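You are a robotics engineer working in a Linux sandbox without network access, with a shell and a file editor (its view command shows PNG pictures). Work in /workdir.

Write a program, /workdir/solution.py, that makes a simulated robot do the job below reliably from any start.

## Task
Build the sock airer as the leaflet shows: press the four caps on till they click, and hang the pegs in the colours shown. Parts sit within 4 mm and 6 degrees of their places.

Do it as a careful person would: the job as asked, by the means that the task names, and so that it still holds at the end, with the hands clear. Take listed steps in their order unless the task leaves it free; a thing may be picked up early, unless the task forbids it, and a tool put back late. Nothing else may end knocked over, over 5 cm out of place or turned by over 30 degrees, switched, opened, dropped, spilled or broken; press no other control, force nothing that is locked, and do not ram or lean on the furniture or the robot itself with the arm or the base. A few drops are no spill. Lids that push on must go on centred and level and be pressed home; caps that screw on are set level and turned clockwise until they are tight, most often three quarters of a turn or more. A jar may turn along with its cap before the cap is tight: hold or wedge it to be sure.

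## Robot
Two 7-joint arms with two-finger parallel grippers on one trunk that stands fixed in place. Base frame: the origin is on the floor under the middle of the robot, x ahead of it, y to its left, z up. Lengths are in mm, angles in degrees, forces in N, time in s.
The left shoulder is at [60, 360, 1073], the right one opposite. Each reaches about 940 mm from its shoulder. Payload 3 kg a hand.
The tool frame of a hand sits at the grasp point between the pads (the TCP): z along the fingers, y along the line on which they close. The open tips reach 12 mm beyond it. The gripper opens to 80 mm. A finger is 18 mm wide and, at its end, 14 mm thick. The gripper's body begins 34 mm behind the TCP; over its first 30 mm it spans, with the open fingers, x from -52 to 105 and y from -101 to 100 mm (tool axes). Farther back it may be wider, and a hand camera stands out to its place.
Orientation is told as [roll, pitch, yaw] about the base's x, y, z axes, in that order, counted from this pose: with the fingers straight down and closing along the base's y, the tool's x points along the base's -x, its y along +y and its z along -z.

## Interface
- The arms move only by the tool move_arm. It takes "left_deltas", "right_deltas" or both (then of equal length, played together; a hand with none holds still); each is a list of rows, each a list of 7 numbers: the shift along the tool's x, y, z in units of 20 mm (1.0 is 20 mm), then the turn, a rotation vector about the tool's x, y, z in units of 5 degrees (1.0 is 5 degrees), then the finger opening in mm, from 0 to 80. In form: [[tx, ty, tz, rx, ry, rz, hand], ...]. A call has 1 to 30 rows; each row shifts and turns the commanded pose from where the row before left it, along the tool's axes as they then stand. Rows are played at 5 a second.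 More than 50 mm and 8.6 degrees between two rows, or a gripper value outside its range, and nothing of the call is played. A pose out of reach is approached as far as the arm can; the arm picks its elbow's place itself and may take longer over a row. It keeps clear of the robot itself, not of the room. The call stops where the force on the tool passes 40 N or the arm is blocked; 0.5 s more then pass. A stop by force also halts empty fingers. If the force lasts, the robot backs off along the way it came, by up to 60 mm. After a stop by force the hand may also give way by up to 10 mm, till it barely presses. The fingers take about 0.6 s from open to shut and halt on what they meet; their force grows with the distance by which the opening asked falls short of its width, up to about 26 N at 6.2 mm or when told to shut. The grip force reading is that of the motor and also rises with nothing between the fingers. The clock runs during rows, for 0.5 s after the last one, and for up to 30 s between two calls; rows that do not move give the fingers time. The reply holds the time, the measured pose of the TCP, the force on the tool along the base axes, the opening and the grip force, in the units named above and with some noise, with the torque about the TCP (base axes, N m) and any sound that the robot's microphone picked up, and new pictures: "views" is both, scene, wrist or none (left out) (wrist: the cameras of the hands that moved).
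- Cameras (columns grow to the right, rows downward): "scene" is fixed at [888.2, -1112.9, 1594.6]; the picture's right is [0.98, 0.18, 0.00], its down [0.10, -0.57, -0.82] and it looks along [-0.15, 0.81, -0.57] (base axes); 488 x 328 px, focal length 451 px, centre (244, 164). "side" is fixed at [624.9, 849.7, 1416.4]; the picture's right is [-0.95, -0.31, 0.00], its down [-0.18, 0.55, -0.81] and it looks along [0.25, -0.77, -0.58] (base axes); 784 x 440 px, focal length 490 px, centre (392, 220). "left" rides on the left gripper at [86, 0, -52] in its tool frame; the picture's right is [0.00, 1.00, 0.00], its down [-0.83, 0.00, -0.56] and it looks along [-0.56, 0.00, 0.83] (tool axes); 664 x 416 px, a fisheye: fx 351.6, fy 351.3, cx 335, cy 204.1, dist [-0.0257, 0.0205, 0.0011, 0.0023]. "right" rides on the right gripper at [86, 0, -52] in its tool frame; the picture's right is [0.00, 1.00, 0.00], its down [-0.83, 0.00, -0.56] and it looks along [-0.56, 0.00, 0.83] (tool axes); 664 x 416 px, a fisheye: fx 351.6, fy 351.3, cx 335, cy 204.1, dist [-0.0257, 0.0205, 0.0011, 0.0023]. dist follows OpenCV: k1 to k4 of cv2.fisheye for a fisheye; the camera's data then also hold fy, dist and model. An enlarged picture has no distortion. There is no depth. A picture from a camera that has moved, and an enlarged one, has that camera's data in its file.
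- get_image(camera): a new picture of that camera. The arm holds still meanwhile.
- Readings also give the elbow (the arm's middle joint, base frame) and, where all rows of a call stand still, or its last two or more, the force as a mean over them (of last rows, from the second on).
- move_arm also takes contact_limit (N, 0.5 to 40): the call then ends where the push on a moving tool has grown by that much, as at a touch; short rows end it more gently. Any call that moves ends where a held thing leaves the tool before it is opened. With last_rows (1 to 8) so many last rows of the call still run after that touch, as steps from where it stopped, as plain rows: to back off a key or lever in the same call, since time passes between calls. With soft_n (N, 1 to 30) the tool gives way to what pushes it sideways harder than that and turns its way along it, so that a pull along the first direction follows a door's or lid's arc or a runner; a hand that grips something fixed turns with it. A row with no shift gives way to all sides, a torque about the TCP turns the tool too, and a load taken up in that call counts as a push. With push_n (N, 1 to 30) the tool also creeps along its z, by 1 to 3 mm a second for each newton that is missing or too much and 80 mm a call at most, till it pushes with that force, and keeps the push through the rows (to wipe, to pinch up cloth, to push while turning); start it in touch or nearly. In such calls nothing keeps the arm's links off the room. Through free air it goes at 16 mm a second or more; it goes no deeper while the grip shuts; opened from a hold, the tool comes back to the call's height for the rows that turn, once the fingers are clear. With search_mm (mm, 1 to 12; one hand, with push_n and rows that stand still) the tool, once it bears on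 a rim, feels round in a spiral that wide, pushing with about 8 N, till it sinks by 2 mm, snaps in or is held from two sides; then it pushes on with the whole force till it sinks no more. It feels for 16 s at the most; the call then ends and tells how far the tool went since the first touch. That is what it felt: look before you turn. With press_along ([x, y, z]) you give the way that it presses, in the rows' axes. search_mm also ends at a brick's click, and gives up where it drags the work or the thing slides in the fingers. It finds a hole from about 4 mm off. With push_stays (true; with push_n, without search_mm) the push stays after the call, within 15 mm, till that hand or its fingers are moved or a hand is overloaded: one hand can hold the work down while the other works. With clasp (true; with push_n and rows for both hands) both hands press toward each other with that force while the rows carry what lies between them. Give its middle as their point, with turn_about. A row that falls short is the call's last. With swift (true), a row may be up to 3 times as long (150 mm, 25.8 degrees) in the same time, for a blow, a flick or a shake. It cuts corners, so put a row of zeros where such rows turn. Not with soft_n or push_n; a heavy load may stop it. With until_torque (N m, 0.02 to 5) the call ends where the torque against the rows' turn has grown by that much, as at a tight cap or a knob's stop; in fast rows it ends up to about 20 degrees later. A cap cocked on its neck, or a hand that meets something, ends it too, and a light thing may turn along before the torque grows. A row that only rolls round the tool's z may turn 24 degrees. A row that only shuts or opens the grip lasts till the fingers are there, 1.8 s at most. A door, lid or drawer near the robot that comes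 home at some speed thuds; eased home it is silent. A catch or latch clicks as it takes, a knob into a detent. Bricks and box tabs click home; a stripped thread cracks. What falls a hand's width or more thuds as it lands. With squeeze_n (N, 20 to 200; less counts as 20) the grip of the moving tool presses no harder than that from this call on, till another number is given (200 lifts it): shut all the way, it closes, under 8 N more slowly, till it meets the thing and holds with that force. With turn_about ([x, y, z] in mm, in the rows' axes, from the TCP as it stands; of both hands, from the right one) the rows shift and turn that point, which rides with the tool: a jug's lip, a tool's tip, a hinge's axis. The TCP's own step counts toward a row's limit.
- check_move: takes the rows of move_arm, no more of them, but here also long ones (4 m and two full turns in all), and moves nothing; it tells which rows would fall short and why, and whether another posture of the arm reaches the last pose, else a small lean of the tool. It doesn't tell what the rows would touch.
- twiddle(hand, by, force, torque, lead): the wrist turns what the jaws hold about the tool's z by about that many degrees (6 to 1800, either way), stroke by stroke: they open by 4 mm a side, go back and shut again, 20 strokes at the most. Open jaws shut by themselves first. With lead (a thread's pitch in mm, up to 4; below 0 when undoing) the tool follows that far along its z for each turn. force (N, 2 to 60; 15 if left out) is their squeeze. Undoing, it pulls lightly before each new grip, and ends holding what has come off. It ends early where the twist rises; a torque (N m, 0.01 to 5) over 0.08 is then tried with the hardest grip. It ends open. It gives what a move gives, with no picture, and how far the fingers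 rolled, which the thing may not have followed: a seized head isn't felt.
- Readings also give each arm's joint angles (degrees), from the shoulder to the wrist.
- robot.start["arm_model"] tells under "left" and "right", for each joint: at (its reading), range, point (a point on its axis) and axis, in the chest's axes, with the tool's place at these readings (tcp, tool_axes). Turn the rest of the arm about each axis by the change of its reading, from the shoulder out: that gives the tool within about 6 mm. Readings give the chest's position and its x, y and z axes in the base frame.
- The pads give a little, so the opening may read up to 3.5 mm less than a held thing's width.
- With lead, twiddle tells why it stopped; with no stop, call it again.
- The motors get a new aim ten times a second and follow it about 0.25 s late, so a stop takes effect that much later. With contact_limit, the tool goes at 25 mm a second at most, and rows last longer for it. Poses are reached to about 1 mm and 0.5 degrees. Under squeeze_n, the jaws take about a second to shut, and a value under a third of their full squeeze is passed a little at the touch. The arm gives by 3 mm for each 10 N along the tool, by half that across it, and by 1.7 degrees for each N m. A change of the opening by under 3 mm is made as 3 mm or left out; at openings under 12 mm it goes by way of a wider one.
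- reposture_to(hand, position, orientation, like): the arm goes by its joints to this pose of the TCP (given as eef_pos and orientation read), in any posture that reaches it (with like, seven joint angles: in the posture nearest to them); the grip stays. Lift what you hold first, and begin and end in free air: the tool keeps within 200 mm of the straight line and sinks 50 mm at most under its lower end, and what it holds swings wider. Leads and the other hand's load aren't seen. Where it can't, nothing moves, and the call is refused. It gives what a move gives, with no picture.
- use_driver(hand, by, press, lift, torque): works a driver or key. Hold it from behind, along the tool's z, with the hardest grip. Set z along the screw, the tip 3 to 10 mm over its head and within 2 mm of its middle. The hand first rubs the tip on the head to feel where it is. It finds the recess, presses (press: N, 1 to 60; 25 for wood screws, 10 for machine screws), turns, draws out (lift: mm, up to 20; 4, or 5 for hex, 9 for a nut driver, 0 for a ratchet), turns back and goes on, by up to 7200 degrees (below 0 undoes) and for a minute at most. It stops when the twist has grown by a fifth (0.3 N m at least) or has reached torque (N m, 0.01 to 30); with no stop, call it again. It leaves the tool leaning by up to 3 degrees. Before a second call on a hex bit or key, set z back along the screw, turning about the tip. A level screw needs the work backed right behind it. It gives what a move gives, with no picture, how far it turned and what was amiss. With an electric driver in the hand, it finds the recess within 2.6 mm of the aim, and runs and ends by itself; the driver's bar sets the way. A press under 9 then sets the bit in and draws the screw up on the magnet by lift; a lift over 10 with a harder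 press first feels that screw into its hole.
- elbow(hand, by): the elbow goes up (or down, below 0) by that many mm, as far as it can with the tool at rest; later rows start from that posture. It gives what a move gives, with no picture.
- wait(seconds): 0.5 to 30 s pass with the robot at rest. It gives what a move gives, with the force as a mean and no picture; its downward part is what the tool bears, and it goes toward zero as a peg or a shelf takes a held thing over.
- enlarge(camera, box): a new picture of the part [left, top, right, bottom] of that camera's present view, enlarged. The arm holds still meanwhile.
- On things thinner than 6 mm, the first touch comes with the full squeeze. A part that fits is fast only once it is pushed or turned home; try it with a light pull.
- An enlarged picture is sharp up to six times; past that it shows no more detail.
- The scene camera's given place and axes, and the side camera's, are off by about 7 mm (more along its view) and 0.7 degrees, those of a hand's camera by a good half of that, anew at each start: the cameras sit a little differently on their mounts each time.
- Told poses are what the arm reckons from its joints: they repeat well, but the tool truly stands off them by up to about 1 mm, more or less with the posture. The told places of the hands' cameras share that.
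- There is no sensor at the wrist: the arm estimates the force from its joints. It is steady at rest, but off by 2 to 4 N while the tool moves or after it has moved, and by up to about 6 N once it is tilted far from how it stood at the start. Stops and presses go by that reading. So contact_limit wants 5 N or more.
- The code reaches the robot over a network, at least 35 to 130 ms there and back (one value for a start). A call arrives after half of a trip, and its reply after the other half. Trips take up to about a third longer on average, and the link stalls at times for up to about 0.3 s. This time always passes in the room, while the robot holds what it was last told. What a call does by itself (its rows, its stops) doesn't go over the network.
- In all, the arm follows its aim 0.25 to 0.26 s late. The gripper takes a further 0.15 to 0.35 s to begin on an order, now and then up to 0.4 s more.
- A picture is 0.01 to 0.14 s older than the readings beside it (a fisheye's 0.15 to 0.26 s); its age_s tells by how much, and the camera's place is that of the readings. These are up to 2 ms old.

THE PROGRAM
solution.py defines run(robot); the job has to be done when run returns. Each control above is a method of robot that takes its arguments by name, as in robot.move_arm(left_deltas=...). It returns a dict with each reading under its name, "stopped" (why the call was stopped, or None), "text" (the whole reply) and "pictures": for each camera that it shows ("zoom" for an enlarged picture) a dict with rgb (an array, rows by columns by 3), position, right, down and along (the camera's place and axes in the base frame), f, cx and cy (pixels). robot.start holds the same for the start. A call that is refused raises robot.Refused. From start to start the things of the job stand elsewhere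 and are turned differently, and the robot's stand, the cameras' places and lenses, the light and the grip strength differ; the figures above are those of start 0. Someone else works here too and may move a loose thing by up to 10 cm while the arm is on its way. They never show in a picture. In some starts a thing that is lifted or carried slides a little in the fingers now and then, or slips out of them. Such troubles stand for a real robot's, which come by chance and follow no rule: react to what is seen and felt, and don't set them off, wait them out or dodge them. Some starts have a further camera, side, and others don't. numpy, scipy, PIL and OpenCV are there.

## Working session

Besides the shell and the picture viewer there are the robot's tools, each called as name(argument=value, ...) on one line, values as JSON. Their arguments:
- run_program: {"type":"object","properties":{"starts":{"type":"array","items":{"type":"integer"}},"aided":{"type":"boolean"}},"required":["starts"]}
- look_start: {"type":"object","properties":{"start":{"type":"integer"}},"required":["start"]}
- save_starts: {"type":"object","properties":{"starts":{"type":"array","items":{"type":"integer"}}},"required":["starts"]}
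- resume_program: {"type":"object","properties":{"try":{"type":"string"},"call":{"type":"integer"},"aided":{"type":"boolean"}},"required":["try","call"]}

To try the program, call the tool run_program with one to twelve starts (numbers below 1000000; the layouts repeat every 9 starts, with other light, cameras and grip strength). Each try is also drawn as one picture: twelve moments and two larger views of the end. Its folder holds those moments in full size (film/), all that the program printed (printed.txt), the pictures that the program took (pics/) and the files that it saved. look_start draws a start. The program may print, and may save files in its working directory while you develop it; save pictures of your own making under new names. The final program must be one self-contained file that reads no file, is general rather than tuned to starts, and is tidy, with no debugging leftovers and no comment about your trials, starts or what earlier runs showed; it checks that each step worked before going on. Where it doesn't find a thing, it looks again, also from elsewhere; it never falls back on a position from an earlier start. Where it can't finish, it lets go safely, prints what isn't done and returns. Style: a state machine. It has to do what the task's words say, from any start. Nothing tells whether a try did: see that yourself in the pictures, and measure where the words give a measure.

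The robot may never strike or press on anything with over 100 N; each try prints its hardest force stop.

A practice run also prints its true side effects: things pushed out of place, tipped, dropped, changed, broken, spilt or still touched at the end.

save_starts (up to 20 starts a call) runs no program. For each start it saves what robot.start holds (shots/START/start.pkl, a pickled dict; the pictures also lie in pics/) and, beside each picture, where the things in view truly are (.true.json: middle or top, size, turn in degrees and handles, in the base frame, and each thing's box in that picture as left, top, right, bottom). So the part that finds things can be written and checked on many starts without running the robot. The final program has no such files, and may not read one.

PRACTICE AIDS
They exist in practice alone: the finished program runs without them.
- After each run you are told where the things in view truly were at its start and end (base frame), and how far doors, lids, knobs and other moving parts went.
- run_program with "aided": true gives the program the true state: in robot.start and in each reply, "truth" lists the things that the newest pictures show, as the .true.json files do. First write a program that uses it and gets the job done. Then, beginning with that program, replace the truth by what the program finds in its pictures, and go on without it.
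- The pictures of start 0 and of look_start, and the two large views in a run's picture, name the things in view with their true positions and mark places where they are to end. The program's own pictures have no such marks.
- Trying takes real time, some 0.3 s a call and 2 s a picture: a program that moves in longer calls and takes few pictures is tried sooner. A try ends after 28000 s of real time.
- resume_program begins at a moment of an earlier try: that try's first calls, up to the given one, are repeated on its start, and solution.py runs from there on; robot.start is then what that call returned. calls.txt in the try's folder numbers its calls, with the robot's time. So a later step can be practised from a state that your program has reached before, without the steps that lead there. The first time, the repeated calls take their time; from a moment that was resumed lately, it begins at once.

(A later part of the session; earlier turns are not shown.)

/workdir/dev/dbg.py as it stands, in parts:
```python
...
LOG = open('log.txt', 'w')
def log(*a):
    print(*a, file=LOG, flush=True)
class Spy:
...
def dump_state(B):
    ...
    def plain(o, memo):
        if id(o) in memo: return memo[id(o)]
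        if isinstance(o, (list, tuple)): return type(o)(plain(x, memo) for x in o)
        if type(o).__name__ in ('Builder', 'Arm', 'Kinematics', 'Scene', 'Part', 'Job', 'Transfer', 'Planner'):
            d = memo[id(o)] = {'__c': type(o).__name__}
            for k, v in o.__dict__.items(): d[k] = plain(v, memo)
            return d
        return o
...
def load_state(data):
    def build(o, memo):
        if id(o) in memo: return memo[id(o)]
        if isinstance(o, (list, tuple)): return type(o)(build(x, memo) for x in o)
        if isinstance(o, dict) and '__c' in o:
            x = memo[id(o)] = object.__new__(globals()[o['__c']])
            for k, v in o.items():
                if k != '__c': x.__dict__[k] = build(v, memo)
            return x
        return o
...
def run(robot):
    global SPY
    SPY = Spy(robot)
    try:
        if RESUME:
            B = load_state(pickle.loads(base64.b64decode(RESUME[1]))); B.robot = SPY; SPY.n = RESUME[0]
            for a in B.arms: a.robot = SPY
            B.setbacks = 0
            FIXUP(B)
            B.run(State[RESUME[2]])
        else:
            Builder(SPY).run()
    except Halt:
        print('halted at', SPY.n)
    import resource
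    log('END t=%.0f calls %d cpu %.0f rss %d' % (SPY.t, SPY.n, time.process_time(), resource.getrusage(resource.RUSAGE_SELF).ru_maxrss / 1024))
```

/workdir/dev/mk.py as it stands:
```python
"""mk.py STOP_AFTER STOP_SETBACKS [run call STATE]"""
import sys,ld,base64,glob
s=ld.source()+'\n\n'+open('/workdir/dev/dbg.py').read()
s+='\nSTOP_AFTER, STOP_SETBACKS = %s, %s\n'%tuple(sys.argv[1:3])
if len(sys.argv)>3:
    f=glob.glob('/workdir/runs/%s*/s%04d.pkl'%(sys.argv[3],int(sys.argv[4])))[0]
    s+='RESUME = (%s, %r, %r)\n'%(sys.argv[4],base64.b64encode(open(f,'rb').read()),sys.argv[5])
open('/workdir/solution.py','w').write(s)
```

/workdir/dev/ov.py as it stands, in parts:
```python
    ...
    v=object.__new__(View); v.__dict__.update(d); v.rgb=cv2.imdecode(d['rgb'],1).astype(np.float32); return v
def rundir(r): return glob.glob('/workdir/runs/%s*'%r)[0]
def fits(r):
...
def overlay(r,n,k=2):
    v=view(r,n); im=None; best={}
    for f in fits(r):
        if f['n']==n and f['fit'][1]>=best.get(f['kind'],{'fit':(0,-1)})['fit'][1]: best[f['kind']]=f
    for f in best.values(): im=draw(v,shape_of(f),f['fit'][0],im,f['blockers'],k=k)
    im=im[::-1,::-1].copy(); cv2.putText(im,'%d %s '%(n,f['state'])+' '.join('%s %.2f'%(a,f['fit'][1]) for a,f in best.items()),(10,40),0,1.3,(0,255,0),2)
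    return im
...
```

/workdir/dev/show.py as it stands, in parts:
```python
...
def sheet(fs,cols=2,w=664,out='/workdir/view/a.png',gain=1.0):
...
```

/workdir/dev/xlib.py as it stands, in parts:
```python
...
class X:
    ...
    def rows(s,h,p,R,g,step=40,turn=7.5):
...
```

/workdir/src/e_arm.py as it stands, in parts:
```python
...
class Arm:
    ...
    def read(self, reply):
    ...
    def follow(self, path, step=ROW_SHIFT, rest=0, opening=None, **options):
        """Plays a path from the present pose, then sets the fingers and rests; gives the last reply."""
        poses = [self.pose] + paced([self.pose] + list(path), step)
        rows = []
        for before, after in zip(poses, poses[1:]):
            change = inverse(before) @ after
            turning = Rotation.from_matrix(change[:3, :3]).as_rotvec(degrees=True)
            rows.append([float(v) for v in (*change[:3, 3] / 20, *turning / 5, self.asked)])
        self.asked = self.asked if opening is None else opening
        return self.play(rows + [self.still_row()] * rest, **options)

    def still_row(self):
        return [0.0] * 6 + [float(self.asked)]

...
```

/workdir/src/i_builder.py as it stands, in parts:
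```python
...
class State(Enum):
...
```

run_program(starts=[1,2,3,4,5,6,7,8], aided=true)

```text
start 1: the program crashed; ended at 0 s after 1 calls; force stops 0; side effects: none; picture: runs/017_start1/film.png
truly, at the start (base frame, mm): teal airer base middle [848.0, 16.0, 758.0], turned -102.0 degrees; white airer leg middle [843.0, 221.0, 748.0], turned -87.0 degrees; white airer leg middle [830.0, 260.0, 748.0], turned -90.0 degrees; white airer leg middle [818.0, 305.0, 748.0], turned -86.0 degrees; white airer leg middle [825.0, 387.0, 748.0], turned -95.0 degrees; grey end rail middle [625.0, 284.0, 746.0], turned -2.0 degrees; wooden peg bar middle [640.0, -95.0, 746.0], turned -93.0 degrees; grey end rail middle [678.0, 301.0, 746.0], turned 0.0 degrees; wooden peg bar middle [687.0, 0.0, 746.0], turned -90.0 degrees; red dolly peg middle [875.0, -291.0, 786.0], turned -104.0 degrees; red dolly peg middle [818.0, -323.0, 786.0], turned -104.0 degrees; yellow dolly peg middle [839.0, -236.0, 786.0], turned -104.0 degrees; yellow dolly peg middle [854.0, -378.0, 786.0], turned -104.0 degrees; purple dolly peg middle [807.0, -367.0, 786.0], turned -104.0 degrees; purple dolly peg middle [886.0, -247.0, 786.0], turned -104.0 degrees; blue dolly peg middle [864.0, -335.0, 786.0], turned -104.0 degrees
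truly, at the end (base frame, mm): teal airer base middle [848.0, 16.0, 758.0], turned -102.0 degrees; white airer leg middle [843.0, 221.0, 748.0], turned -87.0 degrees; white airer leg middle [830.0, 260.0, 748.0], turned -90.0 degrees; white airer leg middle [818.0, 305.0, 748.0], turned -86.0 degrees; white airer leg middle [825.0, 387.0, 748.0], turned -95.0 degrees; grey end rail middle [625.0, 284.0, 746.0], turned -2.0 degrees; wooden peg bar middle [640.0, -95.0, 746.0], turned -93.0 degrees; grey end rail middle [678.0, 301.0, 746.0], turned 0.0 degrees; wooden peg bar middle [687.0, 0.0, 746.0], turned -90.0 degrees; red dolly peg middle [875.0, -291.0, 786.0], turned -104.0 degrees; red dolly peg middle [818.0, -323.0, 786.0], turned -104.0 degrees; yellow dolly peg middle [839.0, -236.0, 786.0], turned -104.0 degrees; yellow dolly peg middle [854.0, -378.0, 786.0], turned -104.0 degrees; purple dolly peg middle [807.0, -367.0, 786.0], turned -104.0 degrees; purple dolly peg middle [886.0, -247.0, 786.0], turned -104.0 degrees; blue dolly peg middle [864.0, -335.0, 786.0], turned -104.0 degrees
Setback in LOOK_ROUND: 80.1 is not a number from 0 to 80
Traceback (most recent call last):
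  File "solution.py", line 1631, in run
    state = getattr(self, state.name.lower())()
  File "solution.py", line 2027, in g
    if name in ('choose', 'recover', 'align', 'reach'): dump_state(B)
                                                        ~~~~~~~~~~^^^
  File "solution.py", line 2008, in dump_state
    pickle.dump(plain(B, {}), open('s%04d.pkl' % SPY.n, 'wb'))
    ~~~~~~~~~~~^^^^^^^^^^^^^^^^^^^^^^^^^^^^^^^^^^^^^^^^^^^^^^^
_pickle.PicklingError: Can't pickle <enum 'State'>: import of module '<run_path>' failed

During handling of the above exception, another exception occurred:

Traceback (most recent call last):
  File "solution.py", line 2061, in run
    Builder(SPY).run()
    ~~~~~~~~~~~~~~~~^^
  File "solution.py", line 1632, in run
    except (Trouble, self.robot.Refused) as trouble:
                     ^^^^^^^^^^^^^^^^^^
AttributeError: 'NoneType' object has no attribute 'Refused'

start 2: the program crashed; ended at 763 s after 491 calls; force stops 0; side effects: airer peg2 is still touched; picture: runs/017_start2/film.png
truly, at the start (base frame, mm): teal airer base middle [852.0, -5.0, 758.0], turned -76.0 degrees; white airer leg middle [897.0, 195.0, 748.0], turned -89.0 degrees; white airer leg middle [872.0, 241.0, 748.0], turned -85.0 degrees; white airer leg middle [845.0, 289.0, 748.0], turned -93.0 degrees; white airer leg middle [840.0, 361.0, 748.0], turned -95.0 degrees; grey end rail middle [611.0, 296.0, 746.0], turned 6.0 degrees; wooden peg bar middle [636.0, -65.0, 746.0], turned -88.0 degrees; grey end rail middle [672.0, 313.0, 746.0], turned -7.0 degrees; wooden peg bar middle [688.0, 15.0, 746.0], turned -92.0 degrees; red dolly peg middle [829.0, -309.0, 786.0], turned -88.0 degrees; red dolly peg middle [783.0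, -356.0, 786.0], turned -88.0 degrees; yellow dolly peg middle [780.0, -266.0, 786.0], turned -88.0 degrees; yellow dolly peg middle [833.0, -399.0, 786.0], turned -88.0 degrees; purple dolly peg middle [785.0, -401.0, 786.0], turned -88.0 degrees; purple dolly peg middle [827.0, -264.0, 786.0], turned -88.0 degrees; blue dolly peg middle [831.0, -354.0, 786.0], turned -88.0 degrees
truly, at the end (base frame, mm): teal airer base middle [687.0, -6.0, 758.0], turned -90.0 degrees; white airer leg middle [615.0, 123.0, 852.0], turned 180.0 degrees; white airer leg middle [761.0, 122.0, 852.0], turned 180.0 degrees; white airer leg middle [614.0, -133.0, 852.0], turned 180.0 degrees; white airer leg middle [760.0, -134.0, 852.0], turned -90.0 degrees; grey end rail middle [688.0, 122.0, 926.0], turned 90.0 degrees; wooden peg bar middle [613.0, -6.0, 938.0], turned -90.0 degrees; grey end rail middle [687.0, -134.0, 926.0], turned -90.0 degrees; wooden peg bar middle [761.0, -6.0, 938.0], turned -90.0 degrees; red dolly peg middle [614.0, 20.0, 917.0], turned -13.0 degrees; red dolly peg middle [614.0, 69.0, 917.0], turned -27.0 degrees; yellow dolly peg middle [613.0, -29.0, 1000.0], turned -43.0 degrees; yellow dolly peg middle [833.0, -398.0, 786.0], turned -88.0 degrees; purple dolly peg middle [761.0, 68.0, 917.0], turned -29.0 degrees; purple dolly peg middle [761.0, 18.0, 917.0], turned -56.0 degrees; blue dolly peg middle [761.0, -32.0, 917.0], turned -42.0 degrees
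Pegs from left to right: {'far': ['purple', 'purple', 'blue', 'blue'], 'near': ['red', 'red', 'yellow', 'yellow']}
Fitted the far right leg
Fitted the near right leg
Fitted the far left leg
Fitted the near left leg
Fitted the right rail
Fitted the left rail
Fitted the far bar
Fitted the near bar
Fitted the far left cap
Fitted the far right cap
Fitted the near left cap
Fitted the near right cap
Fitted the purple peg 1 of the far bar
Fitted the purple peg 2 of the far bar
Fitted the blue peg 3 of the far bar
Fitted the blue peg 4 of the far bar
Fitted the red peg 1 of the near bar
Fitted the red peg 2 of the near bar
Setback in INSERT: the peg does not go in
Traceback (most recent call last):
  File "solution.py", line 1631, in run
    state = getattr(self, state.name.lower())()
  File "solution.py", line 2027, in g
    if name in ('choose', 'recover', 'align', 'reach'): dump_state(B)
                                                        ~~~~~~~~~~^^^
  File "solution.py", line 2008, in dump_state
    pickle.dump(plain(B, {}), open('s%04d.pkl' % SPY.n, 'wb'))
    ~~~~~~~~~~~^^^^^^^^^^^^^^^^^^^^^^^^^^^^^^^^^^^^^^^^^^^^^^^
_pickle.PicklingError: Can't pickle <enum 'State'>: import of module '<run_path>' failed

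During handling of the above exception, another exception occurred:

Traceback (most recent call last):
  File "solution.py", line 2061, in run
    Builder(SPY).run()
    ~~~~~~~~~~~~~~~~^^
  File "solution.py", line 1632, in run
    except (Trouble, self.robot.Refused) as trouble:
                     ^^^^^^^^^^^^^^^^^^
AttributeError: 'NoneType' object has no attribute 'Refused'

start 3: the program crashed; ended at 0 s after 1 calls; force stops 0; side effects: none; picture: runs/017_start3/film.png
truly, at the start (base frame, mm): teal airer base middle [829.0, -2.0, 758.0], turned -85.0 degrees; white airer leg middle [825.0, 223.0, 748.0], turned -93.0 degrees; white airer leg middle [830.0, 260.0, 748.0], turned -90.0 degrees; white airer leg middle [829.0, 313.0, 748.0], turned -88.0 degrees; white airer leg middle [816.0, 371.0, 748.0], turned -94.0 degrees; grey end rail middle [626.0, 325.0, 746.0], turned 1.0 degrees; wooden peg bar middle [635.0, 42.0, 746.0], turned -89.0 degrees; grey end rail middle [667.0, 307.0, 746.0], turned 1.0 degrees; wooden peg bar middle [688.0, -51.0, 746.0], turned -89.0 degrees; red dolly peg middle [846.0, -318.0, 786.0], turned -61.0 degrees; red dolly peg middle [826.0, -381.0, 786.0], turned -61.0 degrees; yellow dolly peg middle [783.0, -302.0, 786.0], turned -61.0 degrees; yellow dolly peg middle [889.0, -397.0, 786.0], turned -61.0 degrees; purple dolly peg middle [847.0, -420.0, 786.0], turned -61.0 degrees; purple dolly peg middle [825.0, -279.0, 786.0], turned -61.0 degrees; blue dolly peg middle [868.0, -358.0, 786.0], turned -61.0 degrees
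truly, at the end (base frame, mm): teal airer base middle [829.0, -2.0, 758.0], turned -85.0 degrees; white airer leg middle [825.0, 223.0, 748.0], turned -93.0 degrees; white airer leg middle [830.0, 260.0, 748.0], turned -90.0 degrees; white airer leg middle [829.0, 313.0, 748.0], turned -88.0 degrees; white airer leg middle [816.0, 371.0, 748.0], turned -94.0 degrees; grey end rail middle [626.0, 325.0, 746.0], turned 1.0 degrees; wooden peg bar middle [635.0, 42.0, 746.0], turned -89.0 degrees; grey end rail middle [667.0, 307.0, 746.0], turned 1.0 degrees; wooden peg bar middle [688.0, -51.0, 746.0], turned -89.0 degrees; red dolly peg middle [846.0, -318.0, 786.0], turned -61.0 degrees; red dolly peg middle [826.0, -381.0, 786.0], turned -61.0 degrees; yellow dolly peg middle [783.0, -302.0, 786.0], turned -61.0 degrees; yellow dolly peg middle [889.0, -397.0, 786.0], turned -61.0 degrees; purple dolly peg middle [847.0, -420.0, 786.0], turned -61.0 degrees; purple dolly peg middle [825.0, -279.0, 786.0], turned -61.0 degrees; blue dolly peg middle [868.0, -358.0, 786.0], turned -61.0 degrees
Setback in LOOK_ROUND: 80.1 is not a number from 0 to 80
Traceback (most recent call last):
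  File "solution.py", line 1631, in run
    state = getattr(self, state.name.lower())()
  File "solution.py", line 2027, in g
    if name in ('choose', 'recover', 'align', 'reach'): dump_state(B)
                                                        ~~~~~~~~~~^^^
  File "solution.py", line 2008, in dump_state
    pickle.dump(plain(B, {}), open('s%04d.pkl' % SPY.n, 'wb'))
    ~~~~~~~~~~~^^^^^^^^^^^^^^^^^^^^^^^^^^^^^^^^^^^^^^^^^^^^^^^
_pickle.PicklingError: Can't pickle <enum 'State'>: import of module '<run_path>' failed

During handling of the above exception, another exception occurred:

Traceback (most recent call last):
  File "solution.py", line 2061, in run
    Builder(SPY).run()
    ~~~~~~~~~~~~~~~~^^
  File "solution.py", line 1632, in run
    except (Trouble, self.robot.Refused) as trouble:
                     ^^^^^^^^^^^^^^^^^^
AttributeError: 'NoneType' object has no attribute 'Refused'

start 4: the program crashed; ended at 204 s after 114 calls; force stops 0; side effects: airer leg1 is still touched; picture: runs/017_start4/film.png
truly, at the start (base frame, mm): teal airer base middle [848.0, 2.0, 758.0], turned -74.0 degrees; white airer leg middle [851.0, 219.0, 748.0], turned -96.0 degrees; white airer leg middle [849.0, 263.0, 748.0], turned -90.0 degrees; white airer leg middle [849.0, 296.0, 748.0], turned -90.0 degrees; white airer leg middle [857.0, 367.0, 748.0], turned -76.0 degrees; grey end rail middle [617.0, 312.0, 746.0], turned 12.0 degrees; wooden peg bar middle [627.0, 16.0, 746.0], turned -98.0 degrees; grey end rail middle [687.0, 285.0, 746.0], turned 9.0 degrees; wooden peg bar middle [687.0, 0.0, 746.0], turned -90.0 degrees; red dolly peg middle [824.0, -250.0, 786.0], turned -88.0 degrees; red dolly peg middle [778.0, -297.0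, 786.0], turned -88.0 degrees; yellow dolly peg middle [774.0, -207.0, 786.0], turned -88.0 degrees; yellow dolly peg middle [828.0, -340.0, 786.0], turned -88.0 degrees; purple dolly peg middle [780.0, -342.0, 786.0], turned -88.0 degrees; purple dolly peg middle [822.0, -205.0, 786.0], turned -88.0 degrees; blue dolly peg middle [826.0, -295.0, 786.0], turned -88.0 degrees
truly, at the end (base frame, mm): teal airer base middle [687.0, -5.0, 758.0], turned -90.0 degrees; white airer leg middle [614.0, -134.0, 852.0], turned 179.0 degrees; white airer leg middle [849.0, 263.0, 748.0], turned -90.0 degrees; white airer leg middle [849.0, 296.0, 748.0], turned -90.0 degrees; white airer leg middle [760.0, -133.0, 852.0], turned -90.0 degrees; grey end rail middle [617.0, 312.0, 746.0], turned 12.0 degrees; wooden peg bar middle [845.0, -459.0, 746.0], turned 179.0 degrees; grey end rail middle [687.0, 285.0, 746.0], turned 9.0 degrees; wooden peg bar middle [770.0, -561.0, 746.0], turned 180.0 degrees; red dolly peg middle [824.0, -250.0, 786.0], turned -88.0 degrees; red dolly peg middle [778.0, -297.0, 786.0], turned -88.0 degrees; yellow dolly peg middle [774.0, -207.0, 786.0], turned -88.0 degrees; yellow dolly peg middle [828.0, -340.0, 786.0], turned -88.0 degrees; purple dolly peg middle [780.0, -342.0, 786.0], turned -88.0 degrees; purple dolly peg middle [822.0, -205.0, 786.0], turned -88.0 degrees; blue dolly peg middle [826.0, -295.0, 786.0], turned -88.0 degrees
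Pegs from left to right: {'far': ['purple', 'purple', 'blue', 'blue'], 'near': ['red', 'red', 'yellow', 'yellow']}
Fitted the far right leg
Fitted the near right leg
Setback in GRASP: the fingers met something beside the leg
Traceback (most recent call last):
  File "solution.py", line 1631, in run
    state = getattr(self, state.name.lower())()
  File "solution.py", line 2027, in g
    if name in ('choose', 'recover', 'align', 'reach'): dump_state(B)
                                                        ~~~~~~~~~~^^^
  File "solution.py", line 2008, in dump_state
    pickle.dump(plain(B, {}), open('s%04d.pkl' % SPY.n, 'wb'))
    ~~~~~~~~~~~^^^^^^^^^^^^^^^^^^^^^^^^^^^^^^^^^^^^^^^^^^^^^^^
_pickle.PicklingError: Can't pickle <enum 'State'>: import of module '<run_path>' failed

During handling of the above exception, another exception occurred:

Traceback (most recent call last):
  File "solution.py", line 2061, in run
    Builder(SPY).run()
    ~~~~~~~~~~~~~~~~^^
  File "solution.py", line 1632, in run
    except (Trouble, self.robot.Refused) as trouble:
                     ^^^^^^^^^^^^^^^^^^
AttributeError: 'NoneType' object has no attribute 'Refused'

start 5: the program ran to its end; ended at 845 s after 505 calls; force stops 0; side effects: none; picture: runs/017_start5/film.png
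truly, at the start (base frame, mm): teal airer base middle [846.0, 7.0, 758.0], turned -78.0 degrees; white airer leg middle [816.0, 223.0, 748.0], turned -92.0 degrees; white airer leg middle [851.0, 262.0, 748.0], turned -89.0 degrees; white airer leg middle [832.0, 311.0, 748.0], turned -90.0 degrees; white airer leg middle [862.0, 380.0, 748.0], turned -83.0 degrees; grey end rail middle [624.0, 307.0, 746.0], turned 2.0 degrees; wooden peg bar middle [624.0, -94.0, 746.0], turned -89.0 degrees; grey end rail middle [672.0, 281.0, 746.0], turned 2.0 degrees; wooden peg bar middle [675.0, -75.0, 746.0], turned -91.0 degrees; red dolly peg middle [873.0, -307.0, 786.0], turned -116.0 degrees; red dolly peg middle [810.0, -327.0, 786.0], turned -116.0 degrees; yellow dolly peg middle [849.0, -245.0, 786.0], turned -116.0 degrees; yellow dolly peg middle [834.0, -388.0, 786.0], turned -116.0 degrees; purple dolly peg middle [791.0, -367.0, 786.0], turned -116.0 degrees; purple dolly peg middle [893.0, -266.0, 786.0], turned -116.0 degrees; blue dolly peg middle [854.0, -347.0, 786.0], turned -116.0 degrees
truly, at the end (base frame, mm): teal airer base middle [687.0, -2.0, 758.0], turned -90.0 degrees; white airer leg middle [614.0, 126.0, 852.0], turned -180.0 degrees; white airer leg middle [760.0, 126.0, 852.0], turned -180.0 degrees; white airer leg middle [761.0, -130.0, 852.0], turned -90.0 degrees; white airer leg middle [614.0, -130.0, 852.0], turned -180.0 degrees; grey end rail middle [688.0, -130.0, 926.0], turned -90.0 degrees; wooden peg bar middle [761.0, -3.0, 938.0], turned -90.0 degrees; grey end rail middle [687.0, 126.0, 926.0], turned -90.0 degrees; wooden peg bar middle [614.0, -1.0, 938.0], turned -90.0 degrees; red dolly peg middle [613.0, 24.0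, 918.0], turned -116.0 degrees; red dolly peg middle [614.0, 74.0, 918.0], turned -70.0 degrees; yellow dolly peg middle [614.0, -76.0, 918.0], turned -146.0 degrees; yellow dolly peg middle [614.0, -26.0, 918.0], turned -116.0 degrees; purple dolly peg middle [761.0, 22.0, 917.0], turned -71.0 degrees; purple dolly peg middle [761.0, 72.0, 917.0], turned -85.0 degrees; blue dolly peg middle [762.0, -78.0, 917.0], turned -101.0 degrees
Pegs from left to right: {'far': ['purple', 'purple', 'blue', 'blue'], 'near': ['red', 'red', 'yellow', 'yellow']}
Fitted the far right leg
Fitted the near right leg
Fitted the far left leg
Fitted the near left leg
Fitted the right rail
Fitted the left rail
Fitted the far bar
Fitted the near bar
Fitted the far left cap
Fitted the far right cap
Fitted the near left cap
Fitted the near right cap
Fitted the purple peg 1 of the far bar
Fitted the purple peg 2 of the far bar
Fitted the blue peg 3 of the far bar
Fitted the blue peg 4 of the far bar
Fitted the red peg 1 of the near bar
Fitted the red peg 2 of the near bar
Fitted the yellow peg 3 of the near bar
Fitted the yellow peg 4 of the near bar
The airer is built.

start 6: the program crashed; ended at 256 s after 144 calls; force stops 0; side effects: none; picture: runs/017_start6/film.png
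truly, at the start (base frame, mm): teal airer base middle [855.0, -8.0, 758.0], turned -98.0 degrees; white airer leg middle [832.0, 205.0, 748.0], turned -86.0 degrees; white airer leg middle [865.0, 274.0, 748.0], turned -92.0 degrees; white airer leg middle [817.0, 316.0, 748.0], turned -86.0 degrees; white airer leg middle [823.0, 387.0, 748.0], turned -101.0 degrees; grey end rail middle [608.0, 270.0, 746.0], turned 2.0 degrees; wooden peg bar middle [638.0, 21.0, 746.0], turned -93.0 degrees; grey end rail middle [675.0, 301.0, 746.0], turned -2.0 degrees; wooden peg bar middle [693.0, -7.0, 746.0], turned -88.0 degrees; red dolly peg middle [850.0, -312.0, 786.0], turned -109.0 degrees; red dolly peg middle [789.0, -338.0, 786.0], turned -109.0 degrees; yellow dolly peg middle [819.0, -253.0, 786.0], turned -109.0 degrees; yellow dolly peg middle [820.0, -397.0, 786.0], turned -109.0 degrees; purple dolly peg middle [774.0, -381.0, 786.0], turned -109.0 degrees; purple dolly peg middle [865.0, -269.0, 786.0], turned -109.0 degrees; blue dolly peg middle [835.0, -354.0, 786.0], turned -109.0 degrees
truly, at the end (base frame, mm): teal airer base middle [687.0, 5.0, 758.0], turned -90.0 degrees; white airer leg middle [613.0, -122.0, 852.0], turned -90.0 degrees; white airer leg middle [865.0, 274.0, 748.0], turned -92.0 degrees; white airer leg middle [817.0, 316.0, 748.0], turned -86.0 degrees; white airer leg middle [759.0, -123.0, 852.0], turned -90.0 degrees; grey end rail middle [608.0, 270.0, 746.0], turned 2.0 degrees; wooden peg bar middle [771.0, -525.0, 746.0], turned 180.0 degrees; grey end rail middle [675.0, 301.0, 746.0], turned -2.0 degrees; wooden peg bar middle [772.0, -595.0, 746.0], turned -180.0 degrees; red dolly peg middle [850.0, -312.0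, 786.0], turned -109.0 degrees; red dolly peg middle [789.0, -338.0, 786.0], turned -109.0 degrees; yellow dolly peg middle [819.0, -253.0, 786.0], turned -109.0 degrees; yellow dolly peg middle [820.0, -397.0, 786.0], turned -109.0 degrees; purple dolly peg middle [774.0, -381.0, 786.0], turned -109.0 degrees; purple dolly peg middle [865.0, -269.0, 786.0], turned -109.0 degrees; blue dolly peg middle [835.0, -354.0, 786.0], turned -109.0 degrees
Pegs from left to right: {'far': ['purple', 'purple', 'blue', 'blue'], 'near': ['red', 'red', 'yellow', 'yellow']}
Looking again for: [('cap', 'teal')]
Looking again for: [('leg', 'white'), ('peg', 'red')]
Fitted the far right leg
Setback in VERIFY: the near right leg is not in its place
Traceback (most recent call last):
  File "solution.py", line 1631, in run
    state = getattr(self, state.name.lower())()
  File "solution.py", line 2027, in g
    if name in ('choose', 'recover', 'align', 'reach'): dump_state(B)
                                                        ~~~~~~~~~~^^^
  File "solution.py", line 2008, in dump_state
    pickle.dump(plain(B, {}), open('s%04d.pkl' % SPY.n, 'wb'))
    ~~~~~~~~~~~^^^^^^^^^^^^^^^^^^^^^^^^^^^^^^^^^^^^^^^^^^^^^^^
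_pickle.PicklingError: Can't pickle <enum 'State'>: import of module '<run_path>' failed

During handling of the above exception, another exception occurred:

Traceback (most recent call last):
  File "solution.py", line 2061, in run
    Builder(SPY).run()
    ~~~~~~~~~~~~~~~~^^
  File "solution.py", line 1632, in run
    except (Trouble, self.robot.Refused) as trouble:
                     ^^^^^^^^^^^^^^^^^^
AttributeError: 'NoneType' object has no attribute 'Refused'

start 7: the program crashed; ended at 238 s after 137 calls; force stops 0; side effects: airer leg0 is still touched; picture: runs/017_start7/film.png
truly, at the start (base frame, mm): teal airer base middle [855.0, -3.0, 758.0], turned -81.0 degrees; white airer leg middle [847.0, 194.0, 748.0], turned -87.0 degrees; white airer leg middle [856.0, 263.0, 748.0], turned -97.0 degrees; white airer leg middle [846.0, 312.0, 748.0], turned -87.0 degrees; white airer leg middle [824.0, 386.0, 748.0], turned -83.0 degrees; grey end rail middle [604.0, 259.0, 746.0], turned 4.0 degrees; wooden peg bar middle [617.0, -67.0, 746.0], turned -88.0 degrees; grey end rail middle [667.0, 292.0, 746.0], turned -5.0 degrees; wooden peg bar middle [703.0, 44.0, 746.0], turned -89.0 degrees; red dolly peg middle [818.0, -323.0, 786.0], turned -91.0 degrees; red dolly peg middle [770.0, -368.0, 786.0], turned -91.0 degrees; yellow dolly peg middle [771.0, -278.0, 786.0], turned -91.0 degrees; yellow dolly peg middle [817.0, -413.0, 786.0], turned -91.0 degrees; purple dolly peg middle [769.0, -413.0, 786.0], turned -91.0 degrees; purple dolly peg middle [819.0, -278.0, 786.0], turned -91.0 degrees; blue dolly peg middle [818.0, -368.0, 786.0], turned -91.0 degrees
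truly, at the end (base frame, mm): teal airer base middle [687.0, -3.0, 758.0], turned -90.0 degrees; white airer leg middle [621.0, -130.0, 898.0], turned -88.0 degrees; white airer leg middle [856.0, 263.0, 748.0], turned -97.0 degrees; white airer leg middle [846.0, 312.0, 748.0], turned -87.0 degrees; white airer leg middle [760.0, -130.0, 852.0], turned -90.0 degrees; grey end rail middle [604.0, 259.0, 746.0], turned 4.0 degrees; wooden peg bar middle [771.0, -560.0, 746.0], turned -180.0 degrees; grey end rail middle [667.0, 292.0, 746.0], turned -5.0 degrees; wooden peg bar middle [736.0, -489.0, 746.0], turned 180.0 degrees; red dolly peg middle [818.0, -323.0, 786.0], turned -91.0 degrees; red dolly peg middle [770.0, -368.0, 786.0], turned -91.0 degrees; yellow dolly peg middle [771.0, -278.0, 786.0], turned -91.0 degrees; yellow dolly peg middle [817.0, -413.0, 786.0], turned -90.0 degrees; purple dolly peg middle [769.0, -413.0, 786.0], turned -90.0 degrees; purple dolly peg middle [819.0, -278.0, 786.0], turned -91.0 degrees; blue dolly peg middle [818.0, -368.0, 786.0], turned -91.0 degrees
Pegs from left to right: {'far': ['purple', 'purple', 'blue', 'blue'], 'near': ['red', 'red', 'yellow', 'yellow']}
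Fitted the far right leg
Setback in ALIGN: the leg cannot be lined up
Traceback (most recent call last):
  File "solution.py", line 1631, in run
    state = getattr(self, state.name.lower())()
  File "solution.py", line 2027, in g
    if name in ('choose', 'recover', 'align', 'reach'): dump_state(B)
                                                        ~~~~~~~~~~^^^
  File "solution.py", line 2008, in dump_state
    pickle.dump(plain(B, {}), open('s%04d.pkl' % SPY.n, 'wb'))
    ~~~~~~~~~~~^^^^^^^^^^^^^^^^^^^^^^^^^^^^^^^^^^^^^^^^^^^^^^^
_pickle.PicklingError: Can't pickle <enum 'State'>: import of module '<run_path>' failed

During handling of the above exception, another exception occurred:

Traceback (most recent call last):
  File "solution.py", line 2061, in run
    Builder(SPY).run()
    ~~~~~~~~~~~~~~~~^^
  File "solution.py", line 1632, in run
    except (Trouble, self.robot.Refused) as trouble:
                     ^^^^^^^^^^^^^^^^^^
AttributeError: 'NoneType' object has no attribute 'Refused'

start 8: the program crashed; ended at 0 s after 1 calls; force stops 0; side effects: none; picture: runs/017_start8/film.png
truly, at the start (base frame, mm): teal airer base middle [857.0, 19.0, 758.0], turned -77.0 degrees; white airer leg middle [830.0, 210.0, 748.0], turned -90.0 degrees; white airer leg middle [814.0, 272.0, 748.0], turned -89.0 degrees; white airer leg middle [821.0, 322.0, 748.0], turned -93.0 degrees; white airer leg middle [822.0, 394.0, 748.0], turned -85.0 degrees; grey end rail middle [624.0, 257.0, 746.0], turned -2.0 degrees; wooden peg bar middle [633.0, -105.0, 746.0], turned -89.0 degrees; grey end rail middle [667.0, 275.0, 746.0], turned -2.0 degrees; wooden peg bar middle [681.0, -27.0, 746.0], turned -88.0 degrees; red dolly peg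 middle [833.0, -236.0, 786.0], turned -83.0 degrees; red dolly peg middle [791.0, -286.0, 786.0], turned -83.0 degrees; yellow dolly peg middle [780.0, -197.0, 786.0], turned -83.0 degrees; yellow dolly peg middle [844.0, -325.0, 786.0], turned -83.0 degrees; purple dolly peg middle [797.0, -331.0, 786.0], turned -83.0 degrees; purple dolly peg middle [828.0, -191.0, 786.0], turned -83.0 degrees; blue dolly peg middle [839.0, -281.0, 786.0], turned -83.0 degrees
truly, at the end (base frame, mm): teal airer base middle [857.0, 19.0, 758.0], turned -77.0 degrees; white airer leg middle [830.0, 210.0, 748.0], turned -90.0 degrees; white airer leg middle [814.0, 272.0, 748.0], turned -89.0 degrees; white airer leg middle [821.0, 322.0, 748.0], turned -93.0 degrees; white airer leg middle [822.0, 394.0, 748.0], turned -85.0 degrees; grey end rail middle [624.0, 257.0, 746.0], turned -2.0 degrees; wooden peg bar middle [633.0, -105.0, 746.0], turned -89.0 degrees; grey end rail middle [667.0, 275.0, 746.0], turned -2.0 degrees; wooden peg bar middle [681.0, -27.0, 746.0], turned -88.0 degrees; red dolly peg middle [833.0, -236.0, 786.0], turned -83.0 degrees; red dolly peg middle [791.0, -286.0, 786.0], turned -83.0 degrees; yellow dolly peg middle [780.0, -197.0, 786.0], turned -83.0 degrees; yellow dolly peg middle [844.0, -325.0, 786.0], turned -83.0 degrees; purple dolly peg middle [797.0, -331.0, 786.0], turned -83.0 degrees; purple dolly peg middle [828.0, -191.0, 786.0], turned -83.0 degrees; blue dolly peg middle [839.0, -281.0, 786.0], turned -83.0 degrees
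Setback in LOOK_ROUND: 80.1 is not a number from 0 to 80
Traceback (most recent call last):
  File "solution.py", line 1631, in run
    state = getattr(self, state.name.lower())()
  File "solution.py", line 2027, in g
    if name in ('choose', 'recover', 'align', 'reach'): dump_state(B)
                                                        ~~~~~~~~~~^^^
  File "solution.py", line 2008, in dump_state
    pickle.dump(plain(B, {}), open('s%04d.pkl' % SPY.n, 'wb'))
    ~~~~~~~~~~~^^^^^^^^^^^^^^^^^^^^^^^^^^^^^^^^^^^^^^^^^^^^^^^
_pickle.PicklingError: Can't pickle <enum 'State'>: import of module '<run_path>' failed

During handling of the above exception, another exception occurred:

Traceback (most recent call last):
  File "solution.py", line 2061, in run
    Builder(SPY).run()
    ~~~~~~~~~~~~~~~~^^
  File "solution.py", line 1632, in run
    except (Trouble, self.robot.Refused) as trouble:
                     ^^^^^^^^^^^^^^^^^^
AttributeError: 'NoneType' object has no attribute 'Refused'
```

```bash
cd /workdir; python3 - <<'E'
f='/workdir/src/e_arm.py'; s=open(f).read()
s=s.replace("return [0.0] * 6 + [float(self.asked)]","return [0.0] * 6 + [float(np.clip(self.asked, 0, 80))]")
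s=s.replace("""            rows.append([float(v) for v in (*change[:3, 3] / 20, *turning / 5, self.asked)])""","""            rows.append([*change[:3, 3] / 20, *turning / 5, self.still_row()[6]])""")
open(f,'w').write(s)
f='/workdir/dev/dbg.py'; s=open(f).read()
s=s.replace("        if isinstance(o, (list, tuple)): return type(o)(plain","        if isinstance(o, State): return {'__s': o.name}\n        if isinstance(o, (list, tuple)): return type(o)(plain")
s=s.replace("        if isinstance(o, dict) and '__c' in o:","        if isinstance(o, dict) and '__s' in o: return State[o['__s']]\n        if isinstance(o, dict) and '__c' in o:")
s=s.replace("def log(*a):\n    print(*a, file=LOG, flush=True)","""_print = print
def log(*a):
    _print(*a, file=LOG, flush=True)
def print(*a):
    log('  PRINT', *a)
    if not str(a[0]).startswith(('Fitted', 'Pegs')): _print(*a)""")
s=s.replace("        print('halted at', SPY.n)\n","        print('halted at', SPY.n)\n    except Exception:\n        import traceback; log(traceback.format_exc()); _print('CRASH', traceback.format_exc()[-250:])\n")
open(f,'w').write(s)
E
cat > dev/lg.sh <<'E'
#!/bin/bash
# lg.sh run_start [width] : compact log
f=$(ls -d /workdir/runs/${1/_/_start}* | head -1)/log.txt
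sed -e "s/  */ /g; s/\[ /[/g" $f | grep -v -E "^(REACH|GRASP|LAY_DOWN|RELEASE|VERIFY|INSERT|CHOOSE)| PRINT Fitted" | cut -c1-${2:-200}
E
sed -i "s#glob.glob('/workdir/runs/%s\*'%r)\[0\]#sorted(glob.glob('/workdir/runs/%s*'%r.replace('_','_start')))[0]#" dev/ov.py
sed -i "s#(sys.argv\[3\],int#(sys.argv[3].replace('_','_start'),int#" dev/mk.py
cd dev; ./lg.sh 017_2 130 | tail -32; echo; ./lg.sh 017_4 130| tail -12;  echo; ./lg.sh 017_6 130 | tail -22; echo; ./lg.sh 017_7 130 | tail -16
```

```text
 #434 t=682 r 8.0 [783.5, -354.6, 825.9] F [1.2, 2.7, -0.9] w 32.3 
ALIGN #439 t=687
 load #441 peg best 0.88 slid [1. 0.2 -0.7] [-0.1 0.6 -0. ] err [0.2 -0.1 0.3] cpu 0.4
 fit #441 bar 0.86/433 moved [-0.5 -1. 0. ] [-0. 0. -0.] err [-0.4 -0.7 0. ]
 #446 t=701 r 12 [613.7, 70.3, 956.5] F [0.0, 2.5, 2.9] w 18.5 
 fit #449 peg 0.83/60 moved [0.1 -0.3 -1.3] [0.2 -1.2 -0. ] err [-1.2 0. 0.2]
 PLAN right peg (828,-308) y120 l0 -> red peg 2 of the near bar (613,19) y-165 l0 m62 o32/32 cpu 1s
 fit #451 peg_above 0.85/65 moved [0.6 0.1 -0. ] [0. -0. 0.] err [0.1 0.7 0.5]
 #453 t=712 r 8.0 [828.9, -308.2, 826.2] F [1.2, 2.1, 0.7] w 31.7 
ALIGN #455 t=714
 load #457 peg best 0.86 slid [-0.1 0.9 -0.6] [0.7 0.3 -0.1] err [0. 0.3 0.6] cpu 0.1
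 fit #457 bar 0.82/400 moved [-0.1 -0.2 0. ] [-0. 0. -0.1] err [-0.6 0.1 0. ]
 #460 t=726 r 12 [613.5, 20.1, 957.0] F [-0.2, 2.1, 1.1] w 18.5 
 fit #463 peg 0.79/58 moved [-0.5 0.5 -2.2] [-0.7 -0.8 0. ] err [-1.1 -0.4 -0.7]
 PLAN right peg (778,-265) y164 l0 -> yellow peg 3 of the near bar (613,-30) y-150 l0 m62 o32/32 cpu 1s
 fit #465 peg_above 0.85/65 moved [0.1 0.2 -0. ] [0. -0. -0.] err [-0.9 0.6 0.5]
 #467 t=736 r 8.0 [779.4, -264.3, 825.4] F [1.4, 2.5, 0.6] w 31.7 
ALIGN #470 t=739
 load #472 peg best 0.90 slid [0.7 0.1 -0.5] [0.1 -2.1 -0. ] err [-1.2 -0.5 0.8] cpu 0.0
 fit #472 bar 0.86/370 moved [-0.3 0.5 0. ] [-0. 0. 0.1] err [0. 0.5 0. ]
 load #474 peg best 0.89 slid [0.4 0. -0.2] [-0.1 -1.3 0. ] err [-2.1 -1. 0.8] cpu 0.1
 fit #474 bar 0.89/365 moved [-0.1 -0.1 0. ] [0. 0. 0.] err [-0. 0.4 0. ]
 #479 t=750 r 12 [612.0, -30.7, 1024.5] F [1.5, 1.5, -0.1] w 18.5 STOP 
ALIGN #480 t=751
 load #482 peg best 0.93 slid [-0.2 0. -0. ] [0.1 0.7 0. ] err [-1.2 -1.2 0.5] cpu 0.1
 fit #482 bar 0.85/362 moved [0.2 0. 0. ] [-0. 0. -0.] err [0.1 0.4 0. ]
 #484 t=755 r 16 [613.4, -30.0, 1024.4] F [0.3, 2.6, 1.8] w 18.5 STOP 
ALIGN #485 t=756
 load #487 peg best 0.90 slid [0.2 -0.1 0. ] [-0.1 -0. 0. ] err [-1.5 -0.6 0.5] cpu 0.1
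 fit #487 bar 0.88/362 moved [0.2 0.1 0. ] [-0. 0. -0.] err [0.3 0.6 0. ]
 #490 t=762 r 20 [613.1, -30.5, 1024.5] F [-0.1, 2.0, 0.4] w 18.5 STOP 
 TROUBLE the peg does not go in

 PLAN left leg (801,420) y180 l34 -> near right leg (614,-122) y-90 l-54 m58 o28/28 cpu 0s
 fit #93 leg 0.98/181 moved [0.2 0.8 0. ] [-0. -0. -0.5] err [0.2 0.8 0. ]
 #95 t=176 l 8.0 [801.7, 419.6, 757.4] F [0.1, 1.5, 0.5] w 28.3 
ALIGN #100 t=181
 load #102 leg best 0.96 slid [0.2 -0.3 0.4] [0.2 0.7 -0.2] err [0.1 -0.7 -0.1] cpu 0.1
 fit #102 base 0.72/170 moved [0.7 -2.1 -0. ] [0. -0. -0.] err [2. -1. -0.1]
 #107 t=192 l 12 [614.1, -123.5, 821.1] F [-1.4, 0.4, 5.9] w 15.3 
 fit #110 leg 0.93/135 moved [-0.7 -0.2 -0. ] [0.1 0.1 -0. ] err [0.1 0.5 -0. ]
 PLAN left leg (815,295) y0 l0 -> SPOT (820,446) y-120 l0 m44 o21/28 cpu 1s
 fit #112 leg 0.93/205 moved [1.7 0.4 0. ] [0. 0. -0.1] err [-0.4 0.1 0. ]
 #114 t=204 l 8.0 [818.1, 295.9, 768.3] F [-3.4, -0.3, 1.4] w 21.2 STOP 
 TROUBLE the fingers met something beside the leg

ALIGN #106 t=201
 load #108 leg best 0.94 slid [-0.9 -0.2 -0.4] [0. 0.9 -0. ] err [0.5 -0.2 0.8] cpu 0.1
 fit #108 base 0.76/160 moved [-0.3 1.2 -0. ] [0. -0. -0.3] err [1.4 0.4 -0.1]
 load #110 leg best 0.97 slid [-0.4 -0. -0.4] [0. -0. 0.] err [0.7 -0.5 0.6] cpu 0.1
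 fit #110 base 0.81/151 moved [-0.4 0. -0. ] [0. -0. -0.] err [1.1 0.5 -0.1]
 #112 t=211 l 12 [748.5, -123.3, 830.5] F [0.4, -1.1, 2.6] w 15.4 
 fit #115 leg 0.91/152 moved [-0.1 -0. -0. ] [0. -0.2 0. ] err [-0.8 -0.5 -0. ]
 PLAN left leg (808,203) y3 l0 -> SPOT (716,430) y-29 l0 m61 o28/28 cpu 1s
 fit #117 leg 0.98/208 moved [1.2 0.2 0. ] [-0. 0. 0.] err [-0.9 -0.4 0. ]
 #119 t=222 l 8.0 [810.8, 202.9, 754.6] F [-1.7, -1.8, 1.5] w 28.4 
 #126 t=232 l 8.0 [717.0, 429.2, 753.3] F [-0.1, -0.4, 1.7] w 15.4 
 PLAN left leg (695,443) y-29 l34 -> near right leg (603,-121) y0 l-55 m58 o28/28 cpu 0s
 fit #130 leg 0.98/172 moved [0.3 -1.4 0. ] [0. 0. -0.] err [-0.7 -0.4 0. ]
 #132 t=240 l 8.0 [695.3, 441.9, 755.9] F [-1.1, -0.2, 1.5] w 28.4 
ALIGN #135 t=243
 load #137 leg best 0.96 slid [0.2 0.2 0.1] [-0. 2.5 0.1] err [-0.1 -0.1 0.1] cpu 0.1
 fit #137 base 0.75/246 moved [0.7 -0.9 -0. ] [-0. 0. 0.6] err [-0.7 0.4 -0.1]
 load #139 leg best 0.95 slid [0. -0.1 0.1] [-0. -0.3 0. ] err [-0. -0.7 0.1] cpu 0.1
 fit #139 base 0.67/241 moved [-0.5 -0.1 -0. ] [0. 0. -0.1] err [-1. 0.2 -0.1]
 #141 t=253 l 12 [603.0, -122.4, 805.8] F [-0.1, -2.7, 2.9] w 15.2 
 fit #144 leg 0.43/127 moved [-0.2 -0.1 -0. ] [0. -0. 0.] err [-0.7 -0.6 -0. ]
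 TROUBLE the near right leg is not in its place

 fit #118 base 0.52/267 moved [7.2 -0.9 -0. ] [0. -0. 1.4] err [5. 1.8 -0.1]
 load #120 leg best 0.97 slid [0.2 0.2 0.2] [0. 0.1 -0.1] err [0.1 -0.2 0.2] cpu 0.1
 fit #120 base 0.74/258 moved [-1.3 -0.3 -0. ] [-0. 0. 0.] err [3.6 1.6 -0.1]
 #122 t=222 l 12 [612.4, -131.9, 836.0] F [-5.0, 1.9, 1.0] w 15.4 STOP 
ALIGN #123 t=224
 load #125 leg best 0.97 slid [-0.2 0. 0.1] [-0. 0.3 -0. ] err [0.3 -0.3 -0.2] cpu 0.1
 fit #125 base 0.73/256 moved [0.1 -0. -0. ] [-0. 0. 0.] err [3.6 1.6 -0.1]
 #129 t=230 l 16 [612.0, -131.9, 835.6] F [-4.1, 2.2, 0.3] w 15.4 STOP 
ALIGN #130 t=231
 load #132 leg best 0.98 slid [0.2 -0. -0.1] [-0. -0.3 -0. ] err [-0.5 -0. -0.3] cpu 0.1
 fit #132 base 0.69/261 moved [-5.9 0.2 0. ] [0. -0. -0.9] err [-0.2 0.7 -0.1]
 load #134 leg best 0.94 slid [0.1 -0. -0.2] [-0. -0.3 -0. ] err [-0.9 0.1 -0.1] cpu 0.1
 fit #134 base 0.68/259 moved [3.3 -0.1 0. ] [0. -0. 0.5] err [2. 1.1 -0.1]
 load #136 leg best 0.92 slid [0.1 -0. 0.2] [-0. 0.2 -0. ] err [-0.8 -0.7 -0.3] cpu 0.0
 fit #136 base 0.72/257 moved [2.7 -0.3 -0. ] [-0. 0. 0.5] err [3.7 1.4 -0.1]
 TROUBLE the leg cannot be lined up
```

```bash
cd /workdir/dev; cat > multi.py <<'E'
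"""multi.py cols width run:n[:x0,y0,x1,y1] ..."""
exec(open('/workdir/dev/ov.py').read().split("if __name__")[0])
ims=[]; W=int(sys.argv[2])
for a in sys.argv[3:]:
    p=a.split(':'); x0,y0,x1,y1=map(int,p[2].split(',')) if len(p)>2 else (0,0,664,416)
    k=max(2,int(np.ceil(W/(x1-x0)))); ims.append(overlay(p[0],int(p[1]),k)[y0*k:y1*k,x0*k:x1*k])
sheet(ims,int(sys.argv[1]),W)
E
python3 multi.py 2 900 017_2:474:214,40,454,240 017_4:112 017_6:144 017_7:120 017_7:120:214,200,454,400 017_4:102:214,200,454,400
```

```text
(no output)
```

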